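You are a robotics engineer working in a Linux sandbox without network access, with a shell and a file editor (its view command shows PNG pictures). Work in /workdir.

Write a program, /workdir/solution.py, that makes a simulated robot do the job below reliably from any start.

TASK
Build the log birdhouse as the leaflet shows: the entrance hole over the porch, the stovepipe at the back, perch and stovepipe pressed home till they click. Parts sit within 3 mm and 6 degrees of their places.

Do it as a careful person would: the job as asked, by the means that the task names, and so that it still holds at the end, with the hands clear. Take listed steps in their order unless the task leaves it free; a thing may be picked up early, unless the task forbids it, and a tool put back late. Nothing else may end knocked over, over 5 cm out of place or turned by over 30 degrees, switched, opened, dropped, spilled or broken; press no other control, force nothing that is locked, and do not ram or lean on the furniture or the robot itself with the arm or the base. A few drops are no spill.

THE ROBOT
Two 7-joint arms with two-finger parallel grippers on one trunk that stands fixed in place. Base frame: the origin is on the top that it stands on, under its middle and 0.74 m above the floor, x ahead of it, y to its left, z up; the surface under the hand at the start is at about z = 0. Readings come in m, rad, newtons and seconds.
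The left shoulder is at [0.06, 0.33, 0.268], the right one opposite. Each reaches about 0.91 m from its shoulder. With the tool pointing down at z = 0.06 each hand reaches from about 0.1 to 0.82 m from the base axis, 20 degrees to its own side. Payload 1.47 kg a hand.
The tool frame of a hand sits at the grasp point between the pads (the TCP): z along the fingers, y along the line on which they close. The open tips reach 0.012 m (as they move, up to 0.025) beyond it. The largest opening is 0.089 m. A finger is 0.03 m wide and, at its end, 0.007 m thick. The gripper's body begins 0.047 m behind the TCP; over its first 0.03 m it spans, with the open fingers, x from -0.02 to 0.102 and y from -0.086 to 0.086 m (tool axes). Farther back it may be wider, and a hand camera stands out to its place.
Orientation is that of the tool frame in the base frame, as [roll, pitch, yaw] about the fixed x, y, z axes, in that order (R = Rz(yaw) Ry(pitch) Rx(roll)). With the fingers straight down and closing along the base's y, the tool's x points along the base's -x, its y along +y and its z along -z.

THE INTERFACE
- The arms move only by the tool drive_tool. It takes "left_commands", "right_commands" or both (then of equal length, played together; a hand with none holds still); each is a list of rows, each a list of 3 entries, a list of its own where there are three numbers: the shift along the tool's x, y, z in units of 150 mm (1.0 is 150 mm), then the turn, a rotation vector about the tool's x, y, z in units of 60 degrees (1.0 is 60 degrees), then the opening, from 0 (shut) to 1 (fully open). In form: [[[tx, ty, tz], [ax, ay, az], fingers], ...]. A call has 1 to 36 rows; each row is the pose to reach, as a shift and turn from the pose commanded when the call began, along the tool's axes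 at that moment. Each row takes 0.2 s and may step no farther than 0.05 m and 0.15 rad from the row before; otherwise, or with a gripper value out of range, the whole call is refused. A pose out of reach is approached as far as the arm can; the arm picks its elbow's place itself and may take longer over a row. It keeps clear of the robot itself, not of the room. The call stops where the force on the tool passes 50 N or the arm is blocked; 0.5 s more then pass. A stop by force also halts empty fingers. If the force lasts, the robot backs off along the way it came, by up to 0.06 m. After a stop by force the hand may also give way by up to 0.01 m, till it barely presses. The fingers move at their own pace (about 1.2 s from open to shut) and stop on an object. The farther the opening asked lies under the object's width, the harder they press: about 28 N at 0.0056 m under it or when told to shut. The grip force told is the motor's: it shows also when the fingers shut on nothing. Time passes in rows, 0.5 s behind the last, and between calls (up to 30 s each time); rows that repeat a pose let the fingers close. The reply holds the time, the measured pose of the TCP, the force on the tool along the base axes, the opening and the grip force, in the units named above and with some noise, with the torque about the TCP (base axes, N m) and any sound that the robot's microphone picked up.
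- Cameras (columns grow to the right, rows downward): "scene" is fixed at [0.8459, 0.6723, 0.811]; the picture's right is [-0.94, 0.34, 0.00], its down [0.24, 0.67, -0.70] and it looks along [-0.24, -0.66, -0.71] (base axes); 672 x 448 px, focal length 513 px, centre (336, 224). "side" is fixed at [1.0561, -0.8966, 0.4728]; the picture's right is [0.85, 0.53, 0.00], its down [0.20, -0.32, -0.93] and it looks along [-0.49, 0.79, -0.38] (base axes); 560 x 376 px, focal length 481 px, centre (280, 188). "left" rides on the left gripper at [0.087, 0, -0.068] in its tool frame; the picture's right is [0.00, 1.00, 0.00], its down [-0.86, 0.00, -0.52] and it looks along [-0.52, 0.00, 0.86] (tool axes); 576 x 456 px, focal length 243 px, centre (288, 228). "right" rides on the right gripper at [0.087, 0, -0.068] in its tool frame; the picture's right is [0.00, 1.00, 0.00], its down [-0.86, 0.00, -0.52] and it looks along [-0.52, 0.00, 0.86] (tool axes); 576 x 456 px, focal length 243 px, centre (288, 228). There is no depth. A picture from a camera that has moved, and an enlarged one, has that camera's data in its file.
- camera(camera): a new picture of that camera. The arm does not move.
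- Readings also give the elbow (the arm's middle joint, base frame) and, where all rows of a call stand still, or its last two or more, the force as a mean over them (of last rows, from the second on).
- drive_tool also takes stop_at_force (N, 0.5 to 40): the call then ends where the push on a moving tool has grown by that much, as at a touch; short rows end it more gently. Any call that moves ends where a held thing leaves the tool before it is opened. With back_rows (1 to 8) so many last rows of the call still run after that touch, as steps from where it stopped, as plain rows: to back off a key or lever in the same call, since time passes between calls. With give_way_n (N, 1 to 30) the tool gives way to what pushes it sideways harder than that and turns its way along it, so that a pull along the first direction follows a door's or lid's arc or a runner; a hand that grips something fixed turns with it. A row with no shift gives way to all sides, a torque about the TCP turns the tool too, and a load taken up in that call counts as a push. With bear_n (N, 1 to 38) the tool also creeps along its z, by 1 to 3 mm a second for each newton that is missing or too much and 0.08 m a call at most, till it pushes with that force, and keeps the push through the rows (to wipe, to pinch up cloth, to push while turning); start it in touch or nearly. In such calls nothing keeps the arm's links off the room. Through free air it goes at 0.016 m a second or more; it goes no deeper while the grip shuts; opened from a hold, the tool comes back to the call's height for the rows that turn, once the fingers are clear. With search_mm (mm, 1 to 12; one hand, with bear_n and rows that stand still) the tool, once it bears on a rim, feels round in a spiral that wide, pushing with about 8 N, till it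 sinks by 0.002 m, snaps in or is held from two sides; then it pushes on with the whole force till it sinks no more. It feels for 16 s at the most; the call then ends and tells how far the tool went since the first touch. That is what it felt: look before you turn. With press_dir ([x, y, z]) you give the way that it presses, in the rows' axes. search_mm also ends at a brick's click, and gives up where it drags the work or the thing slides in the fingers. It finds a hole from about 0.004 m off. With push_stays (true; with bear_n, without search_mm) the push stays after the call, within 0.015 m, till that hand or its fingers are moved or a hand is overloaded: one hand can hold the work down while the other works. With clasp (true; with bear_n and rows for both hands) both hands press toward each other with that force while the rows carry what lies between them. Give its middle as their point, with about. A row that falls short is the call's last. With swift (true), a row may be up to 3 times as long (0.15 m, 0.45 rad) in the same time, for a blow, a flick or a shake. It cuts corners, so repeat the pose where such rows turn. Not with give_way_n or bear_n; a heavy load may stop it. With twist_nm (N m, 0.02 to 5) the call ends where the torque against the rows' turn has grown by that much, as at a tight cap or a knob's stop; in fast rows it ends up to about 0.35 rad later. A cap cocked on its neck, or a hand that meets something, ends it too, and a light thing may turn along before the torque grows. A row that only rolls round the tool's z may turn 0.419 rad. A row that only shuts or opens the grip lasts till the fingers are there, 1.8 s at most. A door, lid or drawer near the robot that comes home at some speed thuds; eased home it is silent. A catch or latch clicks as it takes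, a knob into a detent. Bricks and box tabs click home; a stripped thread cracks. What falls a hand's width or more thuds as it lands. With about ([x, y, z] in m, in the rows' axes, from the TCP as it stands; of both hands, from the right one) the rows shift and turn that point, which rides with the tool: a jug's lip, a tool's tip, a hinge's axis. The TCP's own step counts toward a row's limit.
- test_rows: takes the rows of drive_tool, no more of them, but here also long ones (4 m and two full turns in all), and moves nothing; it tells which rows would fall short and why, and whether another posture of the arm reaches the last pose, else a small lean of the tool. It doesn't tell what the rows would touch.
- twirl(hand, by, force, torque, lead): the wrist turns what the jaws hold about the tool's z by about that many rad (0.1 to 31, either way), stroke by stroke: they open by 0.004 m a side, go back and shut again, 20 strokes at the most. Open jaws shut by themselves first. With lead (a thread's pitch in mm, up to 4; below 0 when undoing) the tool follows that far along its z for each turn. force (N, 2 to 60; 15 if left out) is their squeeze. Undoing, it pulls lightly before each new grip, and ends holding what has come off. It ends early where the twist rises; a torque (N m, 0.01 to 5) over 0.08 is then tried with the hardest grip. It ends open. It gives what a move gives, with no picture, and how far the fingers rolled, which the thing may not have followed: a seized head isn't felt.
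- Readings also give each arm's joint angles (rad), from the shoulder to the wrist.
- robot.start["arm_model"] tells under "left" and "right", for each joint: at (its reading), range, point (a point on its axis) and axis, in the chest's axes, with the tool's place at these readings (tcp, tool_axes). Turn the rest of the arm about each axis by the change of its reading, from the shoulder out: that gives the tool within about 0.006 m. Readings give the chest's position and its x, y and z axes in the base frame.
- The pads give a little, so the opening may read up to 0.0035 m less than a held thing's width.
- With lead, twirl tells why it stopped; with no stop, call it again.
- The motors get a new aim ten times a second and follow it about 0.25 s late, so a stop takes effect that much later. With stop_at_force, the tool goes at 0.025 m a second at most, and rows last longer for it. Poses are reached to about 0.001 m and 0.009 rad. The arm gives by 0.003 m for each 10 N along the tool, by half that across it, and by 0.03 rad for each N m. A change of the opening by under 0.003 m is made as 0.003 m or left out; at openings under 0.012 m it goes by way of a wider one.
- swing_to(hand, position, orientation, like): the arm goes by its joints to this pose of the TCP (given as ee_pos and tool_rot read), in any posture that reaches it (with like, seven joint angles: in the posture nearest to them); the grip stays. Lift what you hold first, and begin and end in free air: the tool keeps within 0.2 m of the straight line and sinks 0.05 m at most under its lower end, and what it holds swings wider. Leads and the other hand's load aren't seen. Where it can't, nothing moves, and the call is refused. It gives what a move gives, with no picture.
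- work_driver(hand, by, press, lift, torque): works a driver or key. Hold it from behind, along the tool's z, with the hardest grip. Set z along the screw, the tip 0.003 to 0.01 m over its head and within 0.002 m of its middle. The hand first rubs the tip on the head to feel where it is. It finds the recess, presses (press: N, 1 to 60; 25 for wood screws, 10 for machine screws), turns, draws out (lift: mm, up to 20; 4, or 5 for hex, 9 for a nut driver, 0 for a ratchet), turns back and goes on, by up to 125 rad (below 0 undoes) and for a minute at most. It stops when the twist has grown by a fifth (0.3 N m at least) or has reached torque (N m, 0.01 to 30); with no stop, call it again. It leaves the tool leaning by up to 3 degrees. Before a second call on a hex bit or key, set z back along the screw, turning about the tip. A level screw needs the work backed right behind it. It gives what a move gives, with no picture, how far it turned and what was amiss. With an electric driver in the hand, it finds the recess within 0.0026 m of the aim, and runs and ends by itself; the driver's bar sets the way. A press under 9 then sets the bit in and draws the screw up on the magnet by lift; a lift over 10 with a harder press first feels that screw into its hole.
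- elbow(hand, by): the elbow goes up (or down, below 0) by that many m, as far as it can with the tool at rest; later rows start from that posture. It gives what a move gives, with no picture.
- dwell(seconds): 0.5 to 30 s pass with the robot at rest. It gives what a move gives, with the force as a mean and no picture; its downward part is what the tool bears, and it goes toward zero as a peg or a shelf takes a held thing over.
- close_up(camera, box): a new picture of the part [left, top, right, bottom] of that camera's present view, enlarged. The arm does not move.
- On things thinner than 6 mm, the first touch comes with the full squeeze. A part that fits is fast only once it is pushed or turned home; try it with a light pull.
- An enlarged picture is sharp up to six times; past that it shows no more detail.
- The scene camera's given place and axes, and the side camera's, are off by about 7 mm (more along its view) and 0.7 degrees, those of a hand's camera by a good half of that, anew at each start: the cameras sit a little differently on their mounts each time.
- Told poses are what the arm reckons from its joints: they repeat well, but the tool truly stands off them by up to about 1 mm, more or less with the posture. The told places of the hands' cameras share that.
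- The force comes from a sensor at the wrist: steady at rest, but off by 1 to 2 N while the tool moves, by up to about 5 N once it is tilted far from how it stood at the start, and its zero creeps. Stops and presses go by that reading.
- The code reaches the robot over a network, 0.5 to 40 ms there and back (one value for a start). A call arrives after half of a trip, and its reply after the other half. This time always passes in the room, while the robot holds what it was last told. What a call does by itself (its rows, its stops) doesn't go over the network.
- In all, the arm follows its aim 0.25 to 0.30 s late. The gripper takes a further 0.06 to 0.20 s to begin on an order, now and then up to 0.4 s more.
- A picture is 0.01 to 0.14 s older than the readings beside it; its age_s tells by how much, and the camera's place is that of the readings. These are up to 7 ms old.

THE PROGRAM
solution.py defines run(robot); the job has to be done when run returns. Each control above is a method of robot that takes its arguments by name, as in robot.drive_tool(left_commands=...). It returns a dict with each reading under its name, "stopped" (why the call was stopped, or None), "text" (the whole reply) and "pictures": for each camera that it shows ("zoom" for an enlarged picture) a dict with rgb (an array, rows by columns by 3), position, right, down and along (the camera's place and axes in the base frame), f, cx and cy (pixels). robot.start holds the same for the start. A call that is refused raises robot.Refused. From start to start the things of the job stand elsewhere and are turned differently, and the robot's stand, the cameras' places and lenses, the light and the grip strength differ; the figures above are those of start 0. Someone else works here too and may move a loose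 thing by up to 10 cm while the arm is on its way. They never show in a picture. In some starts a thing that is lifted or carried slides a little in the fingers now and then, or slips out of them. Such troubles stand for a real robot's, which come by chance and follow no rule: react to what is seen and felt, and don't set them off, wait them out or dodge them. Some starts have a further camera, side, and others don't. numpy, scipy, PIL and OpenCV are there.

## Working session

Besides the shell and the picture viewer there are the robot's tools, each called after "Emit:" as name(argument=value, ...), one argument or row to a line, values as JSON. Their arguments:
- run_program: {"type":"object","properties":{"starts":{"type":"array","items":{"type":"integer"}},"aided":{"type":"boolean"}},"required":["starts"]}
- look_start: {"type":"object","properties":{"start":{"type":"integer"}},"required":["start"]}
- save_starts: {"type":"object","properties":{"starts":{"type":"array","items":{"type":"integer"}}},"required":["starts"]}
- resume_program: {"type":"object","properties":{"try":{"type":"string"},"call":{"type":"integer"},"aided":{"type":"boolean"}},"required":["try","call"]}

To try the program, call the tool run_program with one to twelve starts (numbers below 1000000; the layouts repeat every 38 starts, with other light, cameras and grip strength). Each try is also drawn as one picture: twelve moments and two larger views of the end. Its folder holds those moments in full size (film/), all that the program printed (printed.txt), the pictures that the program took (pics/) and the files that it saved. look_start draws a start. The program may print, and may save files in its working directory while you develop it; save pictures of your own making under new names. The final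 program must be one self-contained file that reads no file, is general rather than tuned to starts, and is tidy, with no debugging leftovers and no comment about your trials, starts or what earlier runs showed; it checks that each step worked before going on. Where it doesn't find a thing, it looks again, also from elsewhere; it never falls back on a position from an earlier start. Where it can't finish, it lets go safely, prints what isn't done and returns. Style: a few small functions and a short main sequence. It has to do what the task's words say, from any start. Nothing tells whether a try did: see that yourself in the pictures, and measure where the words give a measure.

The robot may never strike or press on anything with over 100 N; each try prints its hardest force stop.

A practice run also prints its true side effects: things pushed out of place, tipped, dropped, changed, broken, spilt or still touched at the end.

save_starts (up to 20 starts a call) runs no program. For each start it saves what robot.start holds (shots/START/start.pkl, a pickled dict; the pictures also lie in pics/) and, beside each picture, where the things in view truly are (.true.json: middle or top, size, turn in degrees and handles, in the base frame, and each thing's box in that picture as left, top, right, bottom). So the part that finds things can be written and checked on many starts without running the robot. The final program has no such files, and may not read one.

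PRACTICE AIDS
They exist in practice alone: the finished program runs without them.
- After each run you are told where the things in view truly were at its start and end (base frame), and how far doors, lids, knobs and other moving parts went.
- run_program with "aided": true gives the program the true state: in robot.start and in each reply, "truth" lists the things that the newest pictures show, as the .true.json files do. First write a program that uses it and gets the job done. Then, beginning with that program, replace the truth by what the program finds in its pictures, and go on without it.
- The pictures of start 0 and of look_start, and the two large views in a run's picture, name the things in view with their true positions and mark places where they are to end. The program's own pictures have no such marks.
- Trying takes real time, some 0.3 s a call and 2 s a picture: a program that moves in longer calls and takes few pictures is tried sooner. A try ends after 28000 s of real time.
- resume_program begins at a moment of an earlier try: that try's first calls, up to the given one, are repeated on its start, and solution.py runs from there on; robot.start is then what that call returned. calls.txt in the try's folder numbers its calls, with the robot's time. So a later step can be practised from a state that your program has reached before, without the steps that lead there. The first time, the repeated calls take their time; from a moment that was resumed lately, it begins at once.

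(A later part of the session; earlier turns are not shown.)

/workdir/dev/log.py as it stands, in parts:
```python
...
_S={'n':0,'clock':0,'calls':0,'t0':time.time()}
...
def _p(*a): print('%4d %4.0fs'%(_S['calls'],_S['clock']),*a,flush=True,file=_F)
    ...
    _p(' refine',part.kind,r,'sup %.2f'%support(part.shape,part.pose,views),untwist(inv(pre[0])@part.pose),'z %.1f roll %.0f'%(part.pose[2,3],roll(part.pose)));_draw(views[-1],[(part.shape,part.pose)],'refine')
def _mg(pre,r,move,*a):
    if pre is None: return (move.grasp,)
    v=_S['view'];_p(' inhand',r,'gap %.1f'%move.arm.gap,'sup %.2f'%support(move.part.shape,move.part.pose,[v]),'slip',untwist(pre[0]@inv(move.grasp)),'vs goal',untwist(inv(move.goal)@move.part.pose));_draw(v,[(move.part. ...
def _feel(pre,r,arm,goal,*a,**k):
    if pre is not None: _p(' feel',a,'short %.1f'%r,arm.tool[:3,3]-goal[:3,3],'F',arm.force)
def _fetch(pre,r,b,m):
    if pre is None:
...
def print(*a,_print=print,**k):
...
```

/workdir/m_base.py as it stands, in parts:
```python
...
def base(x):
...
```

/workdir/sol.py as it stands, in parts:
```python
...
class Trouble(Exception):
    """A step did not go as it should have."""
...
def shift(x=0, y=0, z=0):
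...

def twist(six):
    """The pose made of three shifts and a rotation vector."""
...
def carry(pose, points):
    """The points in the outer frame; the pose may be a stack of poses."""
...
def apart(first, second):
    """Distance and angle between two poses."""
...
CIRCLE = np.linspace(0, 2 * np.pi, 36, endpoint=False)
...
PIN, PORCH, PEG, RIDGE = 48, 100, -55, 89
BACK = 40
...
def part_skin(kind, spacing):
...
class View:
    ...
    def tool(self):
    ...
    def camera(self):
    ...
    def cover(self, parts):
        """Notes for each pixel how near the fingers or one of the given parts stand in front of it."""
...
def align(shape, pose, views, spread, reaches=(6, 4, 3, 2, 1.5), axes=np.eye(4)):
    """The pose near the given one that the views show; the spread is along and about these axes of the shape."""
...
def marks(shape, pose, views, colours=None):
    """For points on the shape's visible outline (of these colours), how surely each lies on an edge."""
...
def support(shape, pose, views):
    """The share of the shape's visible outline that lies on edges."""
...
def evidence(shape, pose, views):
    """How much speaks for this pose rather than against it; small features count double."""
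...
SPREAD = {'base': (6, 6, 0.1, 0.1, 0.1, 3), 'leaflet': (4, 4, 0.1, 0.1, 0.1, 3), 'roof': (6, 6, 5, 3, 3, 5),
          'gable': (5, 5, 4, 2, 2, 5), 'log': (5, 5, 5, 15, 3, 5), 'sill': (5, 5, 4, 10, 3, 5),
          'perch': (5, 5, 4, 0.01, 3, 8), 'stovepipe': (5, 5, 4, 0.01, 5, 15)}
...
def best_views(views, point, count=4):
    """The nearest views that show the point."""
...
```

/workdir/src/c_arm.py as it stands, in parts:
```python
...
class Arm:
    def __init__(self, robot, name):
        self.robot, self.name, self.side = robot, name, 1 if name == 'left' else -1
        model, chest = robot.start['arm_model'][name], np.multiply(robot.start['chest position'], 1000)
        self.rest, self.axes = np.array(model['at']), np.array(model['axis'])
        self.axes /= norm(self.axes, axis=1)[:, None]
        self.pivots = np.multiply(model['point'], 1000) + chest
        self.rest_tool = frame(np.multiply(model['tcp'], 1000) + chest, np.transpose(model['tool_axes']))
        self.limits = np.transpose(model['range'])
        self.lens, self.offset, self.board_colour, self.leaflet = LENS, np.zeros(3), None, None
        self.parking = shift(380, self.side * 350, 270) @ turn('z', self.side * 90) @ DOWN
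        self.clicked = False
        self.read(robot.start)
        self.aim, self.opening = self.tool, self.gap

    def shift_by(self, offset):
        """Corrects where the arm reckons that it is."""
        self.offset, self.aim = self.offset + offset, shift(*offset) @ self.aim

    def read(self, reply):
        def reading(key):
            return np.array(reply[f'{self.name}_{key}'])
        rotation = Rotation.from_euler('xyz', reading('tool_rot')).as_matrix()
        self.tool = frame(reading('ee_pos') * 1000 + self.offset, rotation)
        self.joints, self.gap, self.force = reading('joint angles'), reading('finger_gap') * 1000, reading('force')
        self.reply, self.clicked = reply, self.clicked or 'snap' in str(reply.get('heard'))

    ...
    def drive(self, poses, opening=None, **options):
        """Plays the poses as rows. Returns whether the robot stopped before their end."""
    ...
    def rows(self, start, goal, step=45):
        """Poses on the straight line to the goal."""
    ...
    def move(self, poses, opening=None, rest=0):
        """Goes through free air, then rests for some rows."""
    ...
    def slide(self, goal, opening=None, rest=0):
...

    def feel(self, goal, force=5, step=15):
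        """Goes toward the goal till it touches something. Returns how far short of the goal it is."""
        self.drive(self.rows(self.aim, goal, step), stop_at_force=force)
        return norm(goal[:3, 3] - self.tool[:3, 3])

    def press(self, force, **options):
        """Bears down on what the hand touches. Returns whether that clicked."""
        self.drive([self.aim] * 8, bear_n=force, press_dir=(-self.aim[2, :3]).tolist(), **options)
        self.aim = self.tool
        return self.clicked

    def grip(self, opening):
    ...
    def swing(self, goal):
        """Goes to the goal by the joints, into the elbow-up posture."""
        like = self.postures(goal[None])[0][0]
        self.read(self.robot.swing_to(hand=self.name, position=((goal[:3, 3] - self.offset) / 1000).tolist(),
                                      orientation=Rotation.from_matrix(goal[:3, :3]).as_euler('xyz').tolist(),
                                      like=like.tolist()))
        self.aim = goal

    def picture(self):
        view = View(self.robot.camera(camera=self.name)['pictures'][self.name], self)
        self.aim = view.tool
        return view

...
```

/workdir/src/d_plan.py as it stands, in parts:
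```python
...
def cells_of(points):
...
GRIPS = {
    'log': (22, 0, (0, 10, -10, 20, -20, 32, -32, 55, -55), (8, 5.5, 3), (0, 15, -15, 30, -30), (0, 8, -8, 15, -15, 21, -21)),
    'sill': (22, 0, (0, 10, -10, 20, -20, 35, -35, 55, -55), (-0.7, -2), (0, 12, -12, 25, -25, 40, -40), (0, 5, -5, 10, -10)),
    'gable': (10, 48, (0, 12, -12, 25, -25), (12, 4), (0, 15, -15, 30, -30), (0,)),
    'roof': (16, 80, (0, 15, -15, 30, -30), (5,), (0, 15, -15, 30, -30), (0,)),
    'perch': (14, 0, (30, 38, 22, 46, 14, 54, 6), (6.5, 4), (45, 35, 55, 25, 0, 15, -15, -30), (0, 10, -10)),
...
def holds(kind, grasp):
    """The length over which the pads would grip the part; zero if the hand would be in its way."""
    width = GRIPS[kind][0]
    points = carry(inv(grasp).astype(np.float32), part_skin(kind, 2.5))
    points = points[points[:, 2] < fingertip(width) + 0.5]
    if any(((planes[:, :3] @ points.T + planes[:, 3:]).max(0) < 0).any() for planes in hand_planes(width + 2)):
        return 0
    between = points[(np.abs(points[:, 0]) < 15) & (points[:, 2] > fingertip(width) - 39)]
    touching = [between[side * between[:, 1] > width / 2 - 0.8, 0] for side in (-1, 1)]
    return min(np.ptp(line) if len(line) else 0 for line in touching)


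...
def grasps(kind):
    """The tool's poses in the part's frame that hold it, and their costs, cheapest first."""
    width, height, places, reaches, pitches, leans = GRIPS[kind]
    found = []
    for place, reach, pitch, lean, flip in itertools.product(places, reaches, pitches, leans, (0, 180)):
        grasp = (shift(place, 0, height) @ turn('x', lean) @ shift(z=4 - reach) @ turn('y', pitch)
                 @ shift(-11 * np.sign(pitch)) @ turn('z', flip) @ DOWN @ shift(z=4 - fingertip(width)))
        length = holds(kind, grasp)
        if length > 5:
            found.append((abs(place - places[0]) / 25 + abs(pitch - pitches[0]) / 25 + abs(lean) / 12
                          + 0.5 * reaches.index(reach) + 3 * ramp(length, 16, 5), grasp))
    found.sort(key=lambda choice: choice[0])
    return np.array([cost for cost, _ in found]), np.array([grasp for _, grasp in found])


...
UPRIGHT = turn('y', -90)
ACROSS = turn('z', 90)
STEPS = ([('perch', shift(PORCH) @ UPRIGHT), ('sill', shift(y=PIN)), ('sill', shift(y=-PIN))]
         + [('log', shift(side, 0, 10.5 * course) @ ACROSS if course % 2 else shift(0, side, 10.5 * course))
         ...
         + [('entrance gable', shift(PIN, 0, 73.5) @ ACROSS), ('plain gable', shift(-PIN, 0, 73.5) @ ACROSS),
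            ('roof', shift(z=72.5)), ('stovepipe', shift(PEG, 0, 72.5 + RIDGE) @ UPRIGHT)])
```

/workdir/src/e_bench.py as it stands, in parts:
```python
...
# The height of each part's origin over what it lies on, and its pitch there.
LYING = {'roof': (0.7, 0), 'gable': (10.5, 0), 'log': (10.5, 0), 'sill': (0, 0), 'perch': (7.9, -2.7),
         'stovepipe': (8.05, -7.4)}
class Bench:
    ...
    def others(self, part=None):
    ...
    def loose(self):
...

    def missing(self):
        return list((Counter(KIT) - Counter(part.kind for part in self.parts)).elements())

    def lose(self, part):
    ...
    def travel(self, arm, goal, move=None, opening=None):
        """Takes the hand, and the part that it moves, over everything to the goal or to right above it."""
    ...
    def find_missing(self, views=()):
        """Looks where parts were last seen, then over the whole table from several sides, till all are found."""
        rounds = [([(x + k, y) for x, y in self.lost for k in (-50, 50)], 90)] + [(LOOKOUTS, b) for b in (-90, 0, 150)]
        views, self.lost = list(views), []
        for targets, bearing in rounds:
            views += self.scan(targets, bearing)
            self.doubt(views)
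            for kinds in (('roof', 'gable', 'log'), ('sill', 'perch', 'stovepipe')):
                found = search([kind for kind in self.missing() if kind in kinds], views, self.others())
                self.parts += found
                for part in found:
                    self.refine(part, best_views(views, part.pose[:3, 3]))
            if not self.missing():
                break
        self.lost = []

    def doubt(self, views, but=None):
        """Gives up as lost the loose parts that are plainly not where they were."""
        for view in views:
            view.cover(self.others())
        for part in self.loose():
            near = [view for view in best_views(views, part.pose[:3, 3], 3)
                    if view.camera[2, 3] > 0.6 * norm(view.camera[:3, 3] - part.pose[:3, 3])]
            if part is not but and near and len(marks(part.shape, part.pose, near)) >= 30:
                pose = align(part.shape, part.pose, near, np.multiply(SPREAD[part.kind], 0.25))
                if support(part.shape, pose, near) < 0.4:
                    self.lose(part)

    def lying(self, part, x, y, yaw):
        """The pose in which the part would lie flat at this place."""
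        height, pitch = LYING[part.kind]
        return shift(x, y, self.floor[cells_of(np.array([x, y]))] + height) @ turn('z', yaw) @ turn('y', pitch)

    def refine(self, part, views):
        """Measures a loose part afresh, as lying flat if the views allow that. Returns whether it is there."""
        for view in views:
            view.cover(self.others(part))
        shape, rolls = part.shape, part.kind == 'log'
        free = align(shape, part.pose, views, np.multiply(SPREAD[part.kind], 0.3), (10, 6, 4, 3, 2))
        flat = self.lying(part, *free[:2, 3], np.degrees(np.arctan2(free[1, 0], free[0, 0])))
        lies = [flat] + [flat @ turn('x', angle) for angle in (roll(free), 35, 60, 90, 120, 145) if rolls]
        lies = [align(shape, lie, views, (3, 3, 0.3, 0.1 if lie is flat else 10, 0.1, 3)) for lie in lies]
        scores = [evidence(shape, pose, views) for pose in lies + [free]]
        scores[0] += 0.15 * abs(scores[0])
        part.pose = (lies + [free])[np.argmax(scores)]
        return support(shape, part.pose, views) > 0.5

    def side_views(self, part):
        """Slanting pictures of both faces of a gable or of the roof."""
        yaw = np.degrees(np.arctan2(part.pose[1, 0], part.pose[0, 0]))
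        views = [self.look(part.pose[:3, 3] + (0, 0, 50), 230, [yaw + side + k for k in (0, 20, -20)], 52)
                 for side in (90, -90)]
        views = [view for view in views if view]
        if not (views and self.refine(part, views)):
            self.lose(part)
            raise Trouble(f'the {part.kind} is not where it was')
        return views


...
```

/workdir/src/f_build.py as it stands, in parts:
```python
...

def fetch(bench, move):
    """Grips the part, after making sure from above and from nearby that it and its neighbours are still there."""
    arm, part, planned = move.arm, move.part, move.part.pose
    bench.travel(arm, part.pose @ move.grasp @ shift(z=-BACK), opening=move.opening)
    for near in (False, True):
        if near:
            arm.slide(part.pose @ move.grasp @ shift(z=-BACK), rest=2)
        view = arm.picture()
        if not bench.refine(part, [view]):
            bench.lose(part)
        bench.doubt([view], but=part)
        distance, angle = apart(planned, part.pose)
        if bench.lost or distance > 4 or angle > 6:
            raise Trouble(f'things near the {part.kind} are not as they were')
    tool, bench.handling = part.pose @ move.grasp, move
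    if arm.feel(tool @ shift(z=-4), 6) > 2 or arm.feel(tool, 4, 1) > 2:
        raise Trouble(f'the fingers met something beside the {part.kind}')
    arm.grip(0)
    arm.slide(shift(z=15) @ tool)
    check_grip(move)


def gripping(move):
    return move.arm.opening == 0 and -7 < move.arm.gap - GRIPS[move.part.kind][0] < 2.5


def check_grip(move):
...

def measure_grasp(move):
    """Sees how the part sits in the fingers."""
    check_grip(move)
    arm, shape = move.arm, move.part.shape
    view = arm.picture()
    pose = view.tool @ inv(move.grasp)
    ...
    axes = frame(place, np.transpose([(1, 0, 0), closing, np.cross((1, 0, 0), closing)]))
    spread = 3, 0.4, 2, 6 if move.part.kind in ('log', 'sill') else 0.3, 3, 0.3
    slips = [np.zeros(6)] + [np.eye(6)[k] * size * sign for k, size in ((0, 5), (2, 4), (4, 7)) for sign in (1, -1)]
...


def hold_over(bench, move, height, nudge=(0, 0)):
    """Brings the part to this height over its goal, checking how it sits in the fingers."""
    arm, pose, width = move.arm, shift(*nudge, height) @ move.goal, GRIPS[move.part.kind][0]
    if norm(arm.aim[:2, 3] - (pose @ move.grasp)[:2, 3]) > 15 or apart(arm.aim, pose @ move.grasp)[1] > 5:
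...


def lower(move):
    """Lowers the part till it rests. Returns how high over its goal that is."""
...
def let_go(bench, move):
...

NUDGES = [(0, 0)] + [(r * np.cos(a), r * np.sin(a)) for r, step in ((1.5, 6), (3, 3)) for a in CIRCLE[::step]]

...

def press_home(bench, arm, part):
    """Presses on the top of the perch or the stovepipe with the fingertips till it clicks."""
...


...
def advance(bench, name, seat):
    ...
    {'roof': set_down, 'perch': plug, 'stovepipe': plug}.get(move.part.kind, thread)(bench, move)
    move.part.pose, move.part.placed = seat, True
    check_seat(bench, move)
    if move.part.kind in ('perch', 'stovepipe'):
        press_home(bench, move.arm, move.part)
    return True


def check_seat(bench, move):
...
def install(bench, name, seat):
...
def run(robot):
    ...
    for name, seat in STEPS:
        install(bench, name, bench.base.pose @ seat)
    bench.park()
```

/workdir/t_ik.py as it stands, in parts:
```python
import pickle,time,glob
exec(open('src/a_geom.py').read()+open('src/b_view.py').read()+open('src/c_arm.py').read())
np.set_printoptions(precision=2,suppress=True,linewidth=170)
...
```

View /workdir/v/a.png

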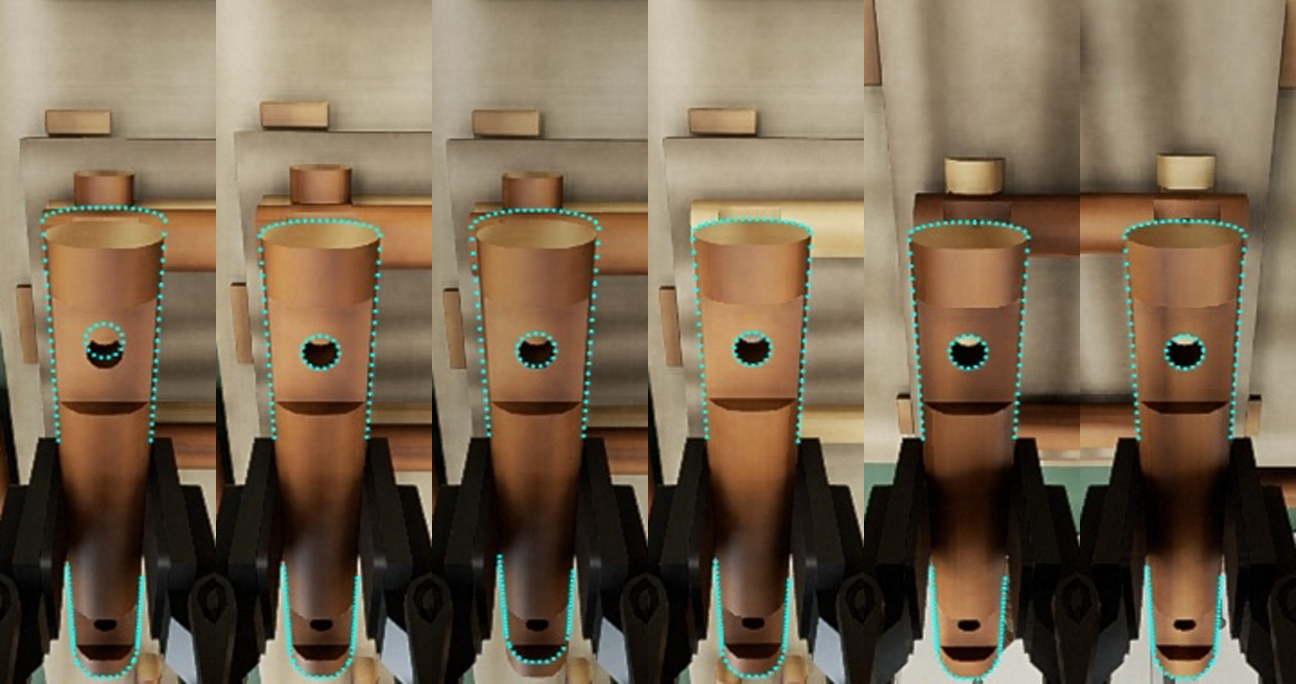

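```bash
cd /workdir && python3 - <<'EOF'
def edit(p,*pairs):
    s=open(p).read()
    for a,b in pairs:
        if isinstance(a,tuple): a=s[s.index(a[0]):s.index(a[1])]
        assert s.count(a)==1,(p,a,s.count(a))
        s=s.replace(a,b)
    open(p,'w').write(s)
import inspect
open('/workdir/ed.py','w').write('''def edit(p,*pairs):
    p='/workdir/'+p;s=open(p).read()
    for a,b in pairs:
        if isinstance(a,tuple): a=s[s.index(a[0]):s.index(a[1],s.index(a[0]))]
        assert s.count(a)==1,(p,a,s.count(a))
        s=s.replace(a,b)
    open(p,'w').write(s)
''')
edit('src/c_arm.py',
("        self.clicked = False\n","        self.clicked, self.skew = False, np.zeros(3)\n"),
("reading('ee_pos') * 1000 + self.offset, rotation)","reading('ee_pos') * 1000 + self.offset + self.skew, rotation)"),
(("    def feel(","    def press("),'''    def feel(self, goal, force=5, step=15):
        """Goes toward the goal till it touches something. Returns how far short of the goal that was."""
        stopped = self.drive(self.rows(self.aim, goal, step), stop_at_force=force)
        if 'left the tool' in str(self.reply['stopped']):
            raise Trouble('the part slipped out of the fingers')
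        return stopped * norm(goal[:3, 3] - self.tool[:3, 3])

'''),
("position=((goal[:3, 3] - self.offset) / 1000).tolist()","position=((goal[:3, 3] - self.offset - self.skew) / 1000).tolist()"),
("""        self.aim = view.tool
""","""        self.skew = self.skew + view.tool[:3, 3] - self.tool[:3, 3]
        self.aim = self.tool = view.tool
"""),
("self.offset, self.aim = self.offset + offset, shift(*offset) @ self.aim","self.offset, self.aim, self.tool = self.offset + offset, shift(*offset) @ self.aim, shift(*offset) @ self.tool"))
edit('src/d_plan.py',
("points = carry(inv(grasp).astype(np.float32), part_skin(kind, 2.5))","points = carry(inv(grasp).astype(np.float32), part_skin(kind, 1 if kind == 'stovepipe' else 2.5))"),
("+ abs(lean) / 12\n","+ abs(lean) / (1.5 if kind == 'sill' else 12)\n"),
(("STEPS = (","('roof', shift"),'''COURSES = 0.5 + 10.9 * np.arange(8)
STEPS = ([('perch', shift(PORCH) @ UPRIGHT), ('sill', shift(y=PIN)), ('sill', shift(y=-PIN))]
         + [('log', shift(side, 0, COURSES[course]) @ ACROSS if course % 2 else shift(0, side, COURSES[course]))
            for course in range(1, 7) for side in (PIN, -PIN)]
         + [('entrance gable', shift(PIN, 0, COURSES[7]) @ ACROSS), ('plain gable', shift(-PIN, 0, COURSES[7]) @ ACROSS),
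            '''),
("('roof', shift(z=72.5)), ('stovepipe', shift(PEG, 0, 72.5 + RIDGE) @ UPRIGHT)])","('roof', shift(z=COURSES[7])), ('stovepipe', shift(PEG, 0, RIDGE) @ UPRIGHT)])"))
edit('src/e_bench.py',
("'gable': (10.5, 0), 'log': (10.5, 0)","'gable': (10.8, 0), 'log': (10.8, 0)"),
("""            self.doubt(views)
            for kinds in (""","""            self.doubt(views)
            for kinds in views and ("""),
(("    def doubt(","    def lying("),'''    def doubt(self, views):
        """Gives up as lost the loose parts that are plainly not where they were."""
        for view in views:
            view.cover(self.others())
        for part in self.loose():
            near = [view for view in best_views(views, part.pose[:3, 3], 3)
                    if view.camera[2, 3] > 0.7 * norm(view.camera[:3, 3] - part.pose[:3, 3])]
            if near and len(marks(part.shape, part.pose, near)) >= 40:
                pose = align(part.shape, part.pose, near, np.multiply(SPREAD[part.kind], 0.25))
                if support(part.shape, pose, near) < 0.4:
                    self.lose(part)

'''),
(("        scores = [evidence(shape, pose, views) for pose in lies + [free]]","    def side_views("),'''        scores = [evidence(shape, pose, views) for pose in lies]
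        scores[0] += 0.15 * abs(scores[0])
        flat = lies[np.argmax(scores)]
        even = np.ptp(self.floor[cells_of(carry(flat, part_skin(part.kind, 9) * (1, 0.1 if rolls else 1, 1)))]) < 1
        part.pose = max((support(shape, flat, views) + (0.25 if even else 0.03), 1, flat),
                        (support(shape, free, views), 0, free))[2]
        return support(shape, part.pose, views) > 0.5

'''),
("    def missing(self):","""    def bed(self, kind):
        \"\"\"The part from which this kind's seat is reckoned.\"\"\"
        return next(part for part in self.parts if part.kind == 'roof') if kind == 'stovepipe' else self.base

    def missing(self):"""))
edit('src/f_build.py',
(("def fetch(","def gripping("),'''def confirm(bench, part, arm, planned):
    """Makes sure that the part is still where the move was planned for."""
    if not bench.refine(part, [arm.picture()]):
        bench.lose(part)
    distance, angle = apart(planned, part.pose)
    if bench.lost or distance > 4 or angle > 6:
        raise Trouble(f'the {part.kind} is not where it was')


def fetch(bench, move):
    """Grips the part and lifts it a little. A sill is widest at the bottom, so the fingertips feel for the board."""
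    arm, part, planned = move.arm, move.part, move.part.pose
    bench.travel(arm, part.pose @ move.grasp @ shift(z=-BACK), opening=move.opening)
    confirm(bench, part, arm, planned)
    arm.slide(part.pose @ move.grasp @ shift(z=-BACK), rest=2)
    confirm(bench, part, arm, planned)
    tool, deeper, bench.handling = part.pose @ move.grasp, 3 * (part.kind == 'sill'), move
    if arm.feel(tool @ shift(z=-4), 6) > 1 or arm.feel(tool @ shift(z=deeper), 4, 1) > 2 + deeper:
        raise Trouble(f'the fingers met something beside the {part.kind}')
    arm.grip(0)
    check_grip(move)
    arm.move(arm.rows(arm.aim, shift(z=12) @ tool, 4), rest=2)
    measure_grasp(move)


'''),
(("    spread = 3, 0.4, 2,","def hold_over("),'''    spread = np.array([3, 0.4, 2, 6 if move.part.kind in ('log', 'sill') else 0.3, 3, 0.3])
    kept = align(shape, pose, [view], spread * (0.3, 1, 0.3, 1, 0.3, 1), (3, 2, 1.5), axes)
    slipped = max((align(shape, pose @ axes @ twist(slip) @ inv(axes), [view], spread, reaches, axes)
                   for slip in SLIPS for reaches in ((12, 8, 5, 3, 2), (5, 3, 2))),
                  key=lambda pose: evidence(shape, pose, [view]))
    move.part.pose = slipped if evidence(shape, slipped, [view]) > evidence(shape, kept, [view]) + 7 else kept
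    seen = marks(shape, move.part.pose, [view])
    if len(seen) > 40 and seen.mean() < 0.4:
        raise Trouble(f'the {move.part.kind} sits oddly in the fingers')
    move.grasp = inv(move.part.pose) @ view.tool


'''),
("def measure_grasp(move):","""SLIPS = [np.zeros(6)] + [np.eye(6)[k] * size * sign for k, size in ((0, 4), (0, 9), (2, 4), (4, 5), (4, 12))
                         for sign in (1, -1)]


def measure_grasp(move):"""),
("def hold_over(bench, move, height, nudge=(0, 0)):","def hold_over(bench, move, height):"),
("shift(*nudge, height) @ move.goal, GRIPS","shift(z=height) @ move.goal, GRIPS"),
(("NUDGES = [","def press_home("),'''ALONG = [(0, 0), (2, 0), (-2, 0), (0, 1.6), (0, -1.6), (4, 0), (-4, 0)]
AROUND = [(0, 0)] + [(r * np.cos(a), r * np.sin(a)) for r, step in ((1.5, 6), (3, 3)) for a in CIRCLE[::step]]


def thread(bench, move):
    """Lowers a log or gable over its two pins."""
    tips = bench.base.pose[2, 3] + 81 + (0 if move.part.kind == 'sill' else 5.25) - move.goal[2, 3]
    for nudge in ALONG:
        hold_over(bench, move, tips + 11)
        move.arm.slide(move.goal @ shift(*nudge, tips + 10) @ move.grasp)
        if move.arm.feel(move.goal @ shift(*nudge, tips - 6) @ move.grasp, 3.5, 1.5) < 1.5:
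            break
    else:
        raise Trouble(f'the {move.part.kind} did not go over the pins')
    move.goal = move.goal @ shift(*nudge)
    if lower(move) > 7:
        raise Trouble(f'the {move.part.kind} did not go all the way down')
    let_go(bench, move)


def plug(bench, move):
    """Starts the perch in its hole, or the stovepipe on its peg."""
    hold_over(bench, move, 14)
    move.arm.clicked = False
    for nudge in AROUND:
        move.arm.slide(shift(*nudge, 13) @ move.goal @ move.grasp, rest=1)
        check_grip(move)
        if move.arm.feel(shift(*nudge, 0) @ move.goal @ move.grasp, 6, 1) < 5:
            return let_go(bench, move)
    raise Trouble(f'the {move.part.kind} did not find its place')


'''),
("""    move.part.pose, move.part.placed = seat, True
    check_seat(bench, move)
""","""    move.part.pose, move.part.placed = seat, True
    pose = check_seat(bench, move)
    if move.part.kind == 'roof':
        move.part.pose = pose
"""),
("        install(bench, name, bench.base.pose @ seat)","        install(bench, name, bench.bed(name).pose @ seat)"))
edit('dev/log.py',("TRACK=1","TRACK=0"),
("def _mg(pre,r,move,*a):\n    if pre is None: return (move.grasp,)\n","""def _mg(pre,r,move,*a):
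    if pre is None: return (move.grasp,)
    if move.final and r is None and norm(move.part.pose[:2,3]-move.goal[:2,3])<6:
        B=_S['bench'].bed(move.part.kind);v=_S['view'];v.cover([p for p in _S['bench'].parts if p.placed and p is not B]+[move.part])
        T=align(B.shape,B.pose,[v],(1.5,1.5,.1,.1,.1,.5),(4,3,2));_p('  bed',(T-B.pose)[:2,3],len(marks(B.shape,T,[v])),'%.2f'%support(B.shape,T,[v]));v.cover([])
"""),
("_p(' feel',a,'short %.1f'%r,","_p(' feel',a,'short %.1f'%r if not isinstance(r,Trouble) else r,"))
EOF
python3 build.py log; cat > t_h.py <<'EOF'
exec(open('/workdir/dv.py').read())
for k in ('stovepipe','perch'):
    c,G=grasps(k);print(k,len(c))
    for a,g in list(zip(c,G))[:16:2]: print('  %.1f'%a,g[:3,3],'pitch %.0f'%np.degrees(np.arcsin(-g[0,2])),'lean %.0f'%np.degrees(np.arcsin(g[1,2])),'len %.0f'%holds(k,g))
EOF
python3 t_h.py
```

```text
stovepipe 498
  0.1 [18.99  0.   19.55] pitch 45 lean -0 len 17
  0.3 [15.99  0.   19.55] pitch 45 lean -0 len 15
  0.5 [14.97  0.   20.42] pitch 35 lean -0 len 17
  0.6 [17.97  0.   20.42] pitch 35 lean -0 len 20
  0.7 [11.97  0.   20.42] pitch 35 lean -0 len 15
  0.9 [10.86  0.   20.58] pitch 25 lean -0 len 17
  1.0 [18.99 -3.39 19.25] pitch 45 lean 7 len 16
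  1.0 [18.99  3.39 19.25] pitch 45 lean -7 len 16
perch 572
  0.4 [32.96  0.   20.9 ] pitch 35 lean -0 len 16
  0.8 [28.85  0.   21.06] pitch 25 lean -0 len 21
  0.9 [24.96  0.   20.9 ] pitch 35 lean -0 len 15
  1.0 [16.96  0.   20.9 ] pitch 35 lean -0 len 19
  1.1 [36.85  0.   21.06] pitch 25 lean -0 len 21
  1.1 [20.85  0.   21.06] pitch 25 lean -0 len 26
  1.2 [36.97  0.   20.03] pitch 45 lean -0 len 12
  1.2 [24.77  0.   20.5 ] pitch 15 lean -0 len 28
```

```bash
cd /workdir && ls && wc -l src/*.py && cat src/a_geom.py src/b_view.py
```

```text
build.py
colstat.py
core0.py
dev
dv.py
ed.py
kin.py
lib0.py
lib1.py
m3.py
m_base.py
m_grip.py
m_parts.py
m_parts2.py
montage.py
mount0.pkl
pics
runs
shapefit.py
shots
sol.py
solution.py
src
start0
t_b.py
t_c.py
t_col.py
t_f.py
t_g.py
t_h.py
t_ik.py
t_ik2.py
t_k.py
t_l.py
t_p.py
t_s.py
t_v.py
tools.py
v
  178 src/a_geom.py
  170 src/b_view.py
   88 src/b_zsearch.py
   49 src/b_zzfind.py
  160 src/c_arm.py
  171 src/d_plan.py
  210 src/e_bench.py
  301 src/f_build.py
 1327 total
"""Builds the log birdhouse with two arms, guided by the cameras on their hands.

Lengths are in mm and angles in degrees (joint angles in rad); poses are 4 x 4 matrices.
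"""
import functools
import itertools
from collections import Counter

import cv2
import numpy as np
from numpy.linalg import inv, norm
from scipy.spatial import ConvexHull
from scipy.spatial.transform import Rotation


class Trouble(Exception):
    """A step did not go as it should have."""


# ---------------------------------------------------------------- poses

def frame(position=(0, 0, 0), rotation=np.eye(3)):
    pose = np.eye(4)
    pose[:3, :3], pose[:3, 3] = rotation, position
    return pose


def shift(x=0, y=0, z=0):
    return frame((x, y, z))


def twist(six):
    """The pose made of three shifts and a rotation vector."""
    return frame(six[:3], Rotation.from_rotvec(six[3:], degrees=True).as_matrix())


def untwist(pose):
    return np.r_[pose[:3, 3], Rotation.from_matrix(pose[:3, :3]).as_rotvec(degrees=True)]


def turn(axis, angle):
    return twist(np.eye(6)[3 + 'xyz'.index(axis)] * angle)


def carry(pose, points):
    """The points in the outer frame; the pose may be a stack of poses."""
    return points @ np.swapaxes(pose[..., :3, :3], -1, -2) + pose[..., None, :3, 3]


def apart(first, second):
    """Distance and angle between two poses."""
    step = untwist(inv(first) @ second)
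    return norm(step[:3]), norm(step[3:])


def ramp(value, low, high):
    return np.clip((value - low) / (high - low), 0, 1)


DOWN = turn('x', 180)


# ---------------------------------------------------------------- shapes
# A shape is a list of convex solids, each given by its corners and its colour.

CIRCLE = np.linspace(0, 2 * np.pi, 36, endpoint=False)


def lathe(*profile):
    """A solid round the x axis, from pairs of x and radius."""
    return np.array([(x, r * np.cos(a), r * np.sin(a)) for x, r in profile for a in CIRCLE])


def post(x, y, *profile):
    """A solid round an upright axis, from pairs of z and radius."""
    return lathe(*profile)[:, [1, 2, 0]] + (x, y, 0)


def box(xs, ys, zs):
    return np.array(list(itertools.product(xs, ys, zs)), float)


def bar(xs, section):
    """A solid along x, from the y and z of its section's corners."""
    return np.array([(x, y, z) for x in xs for y, z in section], float)


def billet(xs, low, high):
    """A length of round log, sawn flat at two heights."""
    z = np.clip(11 * np.sin(CIRCLE), low, high)
    return bar(xs, np.c_[np.sign(np.cos(CIRCLE)) * np.sqrt(121 - z * z), z])


def notched(colour, low):
    floor = max(low, -5.25)
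    return ([(billet((-70, 70), floor, 5.25), colour)]
            + [(billet(xs, low, 10.5), colour) for xs in ((-70, -59.7), (-36.3, 36.3), (59.7, 70))]
            + [(post(x, 0, (5.25, 3.7)), 'hole') for x in (-PIN, PIN)])


def fingertip(gap):
    """How far the fingertips reach beyond the TCP."""
    return np.sqrt(55 ** 2 - (gap / 2 - 9) ** 2) - 30.1


def pads(gap):
    tip = fingertip(gap)
    arc = [(11 + 4 * np.sin(a), tip - 4 + 4 * np.cos(a)) for a in CIRCLE[:10:3]] + [(15, tip - 39)]
    return [(np.array([(s * x, side * y, z) for x, z in arc for s in (-1, 1) for y in (gap / 2, gap / 2 + 6.5)]),
             'black') for side in (-1, 1)]


def hand(gap):
    tip, y = fingertip(gap), gap / 2
    knuckle = (52 + 0.41 * gap, -36 - 0.35 * gap)
    finger = [bar((-11, 11), [(y + 2, tip - 10), (y + 13, tip - 10), (y + 32, tip - 58), (y + 2, tip - 58)]),
              bar((-15, 15), [(y + 1, tip - 39), (y + 17, tip - 39), (27, -60), (12, -60)]),
              bar((-8, 8), [(y + 20, tip - 50), knuckle, (50, -85), (y + 20, -60)])]
    body = [np.r_[box((-20, 28), (-50, 50), [-47]), box((-38, 38), (-48, 48), [-150])],
            box((-45, 45), (-45, 45), (-290, -150)), box((-57, -30), (-20, 20), (-122, -84)),
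            np.r_[box((76, 106), (-12, 12), (-96, -64)), box([38], (-6, 6), (-126, -112))]]
    return pads(gap) + [(solid, 'black') for solid in finger + [f * (1, -1, 1) for f in finger] + body]


PIN, PORCH, PEG, RIDGE = 48, 100, -55, 89
BACK = 40
SHAPES = {
    'base': [(post(PORCH, 0, (0, 4.1)), 'hole')]
            + [(post(x, y, (0, 2.7), (78, 2.7), (81, 1.8)), 'bark') for x in (-PIN, PIN) for y in (-PIN, PIN)],
    'leaflet': [(bar((0, -1.5), [(-210, 0), (210, 0), (-210, 297), (210, 297)]) @ turn('y', 28)[:3, :3], 'paper')],
    'sill': notched('pale', 0),
    'log': notched('bark', -10.5),
    'gable': [(billet((-70, 70), -10.5, 9.8), 'bark'),
              (bar((-4.9, 4.9), [(-70, 9.8), (-70, 10.9), (0, 68.7), (70, 10.9), (70, 9.8)])[:, [1, 0, 2]], 'plank')],
    'roof': [(bar((-78, 78), [(s * 83.2, 3.4), (s * 79.8, -0.7), (0, 69.6), (0, 76.5)]), 'green') for s in (-1, 1)]
            + [(bar((-81.8, 81.8), [(s * y, z) for s in (-1, 1) for y, z in ((8, 68.5), (8, 86), (5, RIDGE))]), 'bark'),
               (post(PEG, 0, (RIDGE, 3.2), (RIDGE + 8, 2.6)), 'peg')],
    'perch': [(lathe((-9.7, 3), (-7.3, 4), (0, 4)), 'bark'), (lathe((0, 7.9), (6, 7.1)), 'bark'),
              (lathe((0, 7.1), (62, 7.1)), 'bark'), (lathe((61.5, 7.5), (65, 11), (69.3, 11), (70.8, 8.7)), 'bark')],
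    'stovepipe': [(lathe((0, 8), (9, 8)), 'steel'), (lathe((9, 7.5), (27.6, 7.5)), 'steel'),
                  (lathe((27.6, 11.6), (28.7, 11.6), (36.2, 0.4)), 'steel')],
}
ENTRANCE = [(lathe((y, 14))[:, [1, 0, 2]] + (0, 0, 26.3), 'rim') for y in (-4.9, 4.9)]


JIG = [(box((-105, 247), (-450, 450), [-11]), 'board'), (box((-83, 133), (-88, 88), [0]), 'board'),
       (post(170.5, 189, (0, 11)), 'board')]


def skin(solids, spacing):
    """Points spread over the surfaces of convex solids."""
    points = []
    for corners in solids:
        for a, b, c in corners[ConvexHull(corners).simplices]:
            a, b, c = min((a, b, c), (b, c, a), (c, a, b), key=lambda ends: norm(ends[1] - ends[2]))
            u, v = np.meshgrid(*(np.linspace(0, 1, int(norm(side) / spacing) + 2) for side in (b - a, c - b)))
            points.append(a + u.reshape(-1, 1) * (b - a + v.reshape(-1, 1) * (c - b)))
    points = np.concatenate(points)
    return points[np.unique(np.rint(points / (0.8 * spacing)), axis=0, return_index=True)[1]].astype(np.float32)


@functools.cache
def part_skin(kind, spacing):
    return skin([corners for corners, colour in SHAPES[kind] if colour != 'hole'], spacing)


@functools.cache
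def hand_skin(shut, opening):
    """The room that a hand needs to open and to draw back."""
    swept = [np.r_[a, b, b - (0, 0, BACK)] for (a, _), (b, _) in zip(hand(shut), hand(opening))]
    tips = [np.r_[a, b] for (a, _), (b, _) in zip(pads(shut), pads(opening))]
    return np.concatenate(tips + [skin(swept[:4] + swept[5:6], 4), skin(swept[4:5] + swept[6:], 9)]).astype(np.float32)


class Part:
    def __init__(self, kind, pose):
        self.kind, self.pose, self.shape = kind, pose, SHAPES[kind]
        self.name, self.placed = kind, False


# ---------------------------------------------------------------- fitting shapes to pictures

LENS = np.array([[0, -0.8557, -0.5174, 86.6], [1, 0, 0, 0], [0, -0.5174, 0.8557, -66.4], [0, 0, 0, 1]])


class View:
    """A picture from a hand's camera, with the pose that the tool had."""

    def __init__(self, picture, arm):
        axes = Rotation.from_matrix(np.transpose([picture[k] for k in ('right', 'down', 'along')]))
        self.told = frame(np.multiply(picture['position'], 1000), axes.as_matrix()) @ inv(LENS)
        self.arm, self.gap = arm, arm.gap
        self.rgb = picture['rgb'].astype(np.float32)
        self.size = np.array(self.rgb.shape[1::-1])
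        self.focus, self.centre = picture['f'], np.array([picture['cx'], picture['cy']]) - 0.5
        self.cover([])

    @property
    def tool(self):
        return shift(*self.arm.offset) @ self.told

    @property
    def camera(self):
        return self.tool @ self.arm.lens

    def project(self, points, camera=None):
        seen = carry(inv(self.camera if camera is None else camera), points)
        return seen[..., :2] / np.maximum(seen[..., 2:], 5) * self.focus + self.centre

    def cover(self, parts):
        """Notes for each pixel how near the fingers or one of the given parts stand in front of it."""
        self.nearest = np.full(self.size[::-1], 1e4, np.float32)
        solids = [carry(part.pose, corners) for part in parts for corners, _ in part.shape]
        solids = [(norm(s.mean(0) - self.camera[:3, 3]), s) for s in solids]
        solids += [(0, carry(self.tool, corners)) for corners, _ in hand(self.gap)[:9]]
        for distance, corners in sorted(solids, key=lambda s: -s[0]):
            rim = cv2.convexHull(self.project(corners).clip(-3e4, 3e4).astype(np.int32))
            cv2.fillConvexPoly(self.nearest, rim, distance)
        self.nearest = cv2.erode(self.nearest, np.ones((5, 5)))

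    def shows(self, points, slack=12):
        return pixels(self.nearest, self.project(points)) > norm(points - self.camera[:3, 3], axis=-1) - slack


def pixels(image, places):
    """The image's values at these places, and zero outside it."""
    places = places.astype(np.float32)
    values = cv2.remap(image, np.atleast_2d(places[..., 0]), np.atleast_2d(places[..., 1]), cv2.INTER_LINEAR)
    return values.reshape(places.shape[:-1] + image.shape[2:])


def outline(view, shape, pose, step=4):
    """For each solid: its colour, points on its visible outline, their pixels and the outward normals there."""
    eye = carry(inv(pose), view.camera[None, :3, 3])[0]
    rims, found = [], []
    for corners, colour in shape:
        if colour == 'hole' and eye[2] - corners[0, 2] < 0.6 * norm(eye - corners[0]):
            continue
        places = view.project(carry(pose, corners))
        order = cv2.convexHull(places.astype(np.float32), returnPoints=False).ravel()
        order = np.r_[order, order[0]]
        sides = np.diff(places[order], axis=0)
        lengths = norm(sides, axis=1) + 1e-9
        normals = sides[:, ::-1] * (1, -1) / lengths[:, None]
        rims.append((colour, corners[order], lengths, normals, (places[order[1:]] * normals).sum(1)))
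    for index, (colour, corners, lengths, normals, _) in enumerate(rims):
        ends = np.r_[0, np.cumsum(lengths)]
        stations = np.linspace(0, ends[-1], int(np.clip(ends[-1] / step, 12, 250)), endpoint=False) + 1e-3
        points = np.transpose([np.interp(stations, ends, corners[:, k]) for k in range(3)])
        places = view.project(carry(pose, points))
        outward = normals[np.minimum(np.searchsorted(ends, stations), len(normals)) - 1]
        keep = ((places > 5) & (places < view.size - 6)).all(1)
        if colour != 'black':
            keep &= view.shows(carry(pose, points))
        for other, (its_colour, _, _, its_normals, bounds) in enumerate(rims):
            if other > index or (other < index and its_colour == colour):
                margin = 0.7 if other > index else -0.1
                keep &= ((places + outward * margin) @ its_normals.T - bounds).max(1) > (0 if other > index else 0.1)
        if keep.any():
            found.append((colour, points[keep], places[keep], outward[keep]))
    return found


# How a colour stands out from what lies behind it, as weights on the logarithms of red, green and blue.
CONTRAST = {'bark': (1, -1, 0), 'hole': (0, -0.3, 0), 'black': (0, -0.3, 0), 'pale': (0.5, 0.15, -0.5)}


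def edges(view, colour, places, normals, reach):
    """How far along each normal the likeliest edge lies, and how strong it is."""
    steps = np.arange(-reach - 1.25, reach + 1.3, 0.5)
    rgb = pixels(view.rgb, places[:, None] + normals[:, None] * steps[:, None])
    drop = np.log(rgb[:, :-3] + 20) - np.log(rgb[:, 3:] + 20)
    strength = norm(rgb[:, :-3] - rgb[:, 3:], axis=2)
    likely = norm(drop, axis=2)
    if colour in CONTRAST:
        likely = np.minimum(likely, 0.25 * likely + 4 * np.maximum(drop @ CONTRAST[colour], 0))
    offsets = (steps[3:] + steps[:-3]) / 2
    peaks = (strength[:, 1:-1] >= strength[:, :-2]) & (strength[:, 1:-1] >= strength[:, 2:])
    merit = likely[:, 1:-1] * peaks * np.exp(-0.5 * (offsets[1:-1] / reach) ** 2)
    rows, best = np.arange(len(places)), merit.argmax(1) + 1
    before, peak, after = (strength[rows, best + k] for k in (-1, 0, 1))
    fine = np.clip((after - before) / (4 * np.maximum(2 * peak - before - after, 1e-3)), -0.25, 0.25)
    return offsets[best] + fine, likely[rows, best] * peaks[rows, best - 1]


def matches(view, shape, pose, reach):
    """Outline points, the edge pixels found for them, their normals and weights; None if nothing is in view."""
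    found = []
    for colour, points, places, normals in outline(view, shape, pose):
        offset, strength = edges(view, colour, places, normals, reach)
        found.append((points, places + normals * offset[:, None], normals, ramp(strength, 0.06, 0.25)))
    return [np.concatenate(column) for column in zip(*found)] or None


def settle(scene, spread, reaches):
    """Finds the parameters, near zero by their spread, for which the outlines lie on the pictures' edges.

    scene(parameters) lists the outlines as (view, camera pose, shape, pose).
    """
    spread = np.array(spread, float)
    values = np.zeros(len(spread))
    for reach in reaches:
        found = [matches(view, shape, view.camera @ inv(camera) @ pose, reach)
                 for view, camera, shape, pose in scene(values)]
        if not any(found):
            break
        weights = np.concatenate([match[3] for match in found if match])

        def misses(trial):
            return np.concatenate([((view.project(carry(pose, match[0]), camera) - match[1]) * match[2]).sum(1)
                                   for (view, camera, _, pose), match in zip(scene(trial), found) if match])

        miss = misses(values)
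        slopes = np.transpose([misses(values + step) - miss for step in np.eye(len(values)) * 0.01]) / 0.01
        change = np.zeros(len(values))
        for scale in (1, 0.5, 0.3, 0.2):
            trust = weights / (1 + ((miss + slopes @ change) / (scale * reach)) ** 2) / reach ** 2
            change = -np.linalg.solve(slopes.T * trust @ slopes + np.diag(spread ** -2),
                                      slopes.T * trust @ miss + values / spread ** 2)
        values = values + change
    return values


def align(shape, pose, views, spread, reaches=(6, 4, 3, 2, 1.5), axes=np.eye(4)):
    """The pose near the given one that the views show; the spread is along and about these axes of the shape."""
    def moved(six):
        return pose @ axes @ twist(six) @ inv(axes)

    return moved(settle(lambda six: [(v, v.camera, shape, moved(six)) for v in views], spread, reaches))


def marks(shape, pose, views, colours=None):
    """For points on the shape's visible outline (of these colours), how surely each lies on an edge."""
    return np.concatenate([np.zeros(0)] + [
        ramp(strength, 0.05, 0.15) * (np.abs(offset) < 1.1)
        for view in views for colour, _, places, normals in outline(view, shape, pose) if colour in (colours or [colour])
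        for offset, strength in [edges(view, colour, places, normals, 2)]])


def support(shape, pose, views):
    """The share of the shape's visible outline that lies on edges."""
    found = marks(shape, pose, views)
    return found.sum() / max(len(found), 40)


def evidence(shape, pose, views):
    """How much speaks for this pose rather than against it; small features count double."""
    return (marks(shape, pose, views) - 0.5).sum() + (marks(shape, pose, views, ['hole', 'peg']) - 0.5).sum()
```

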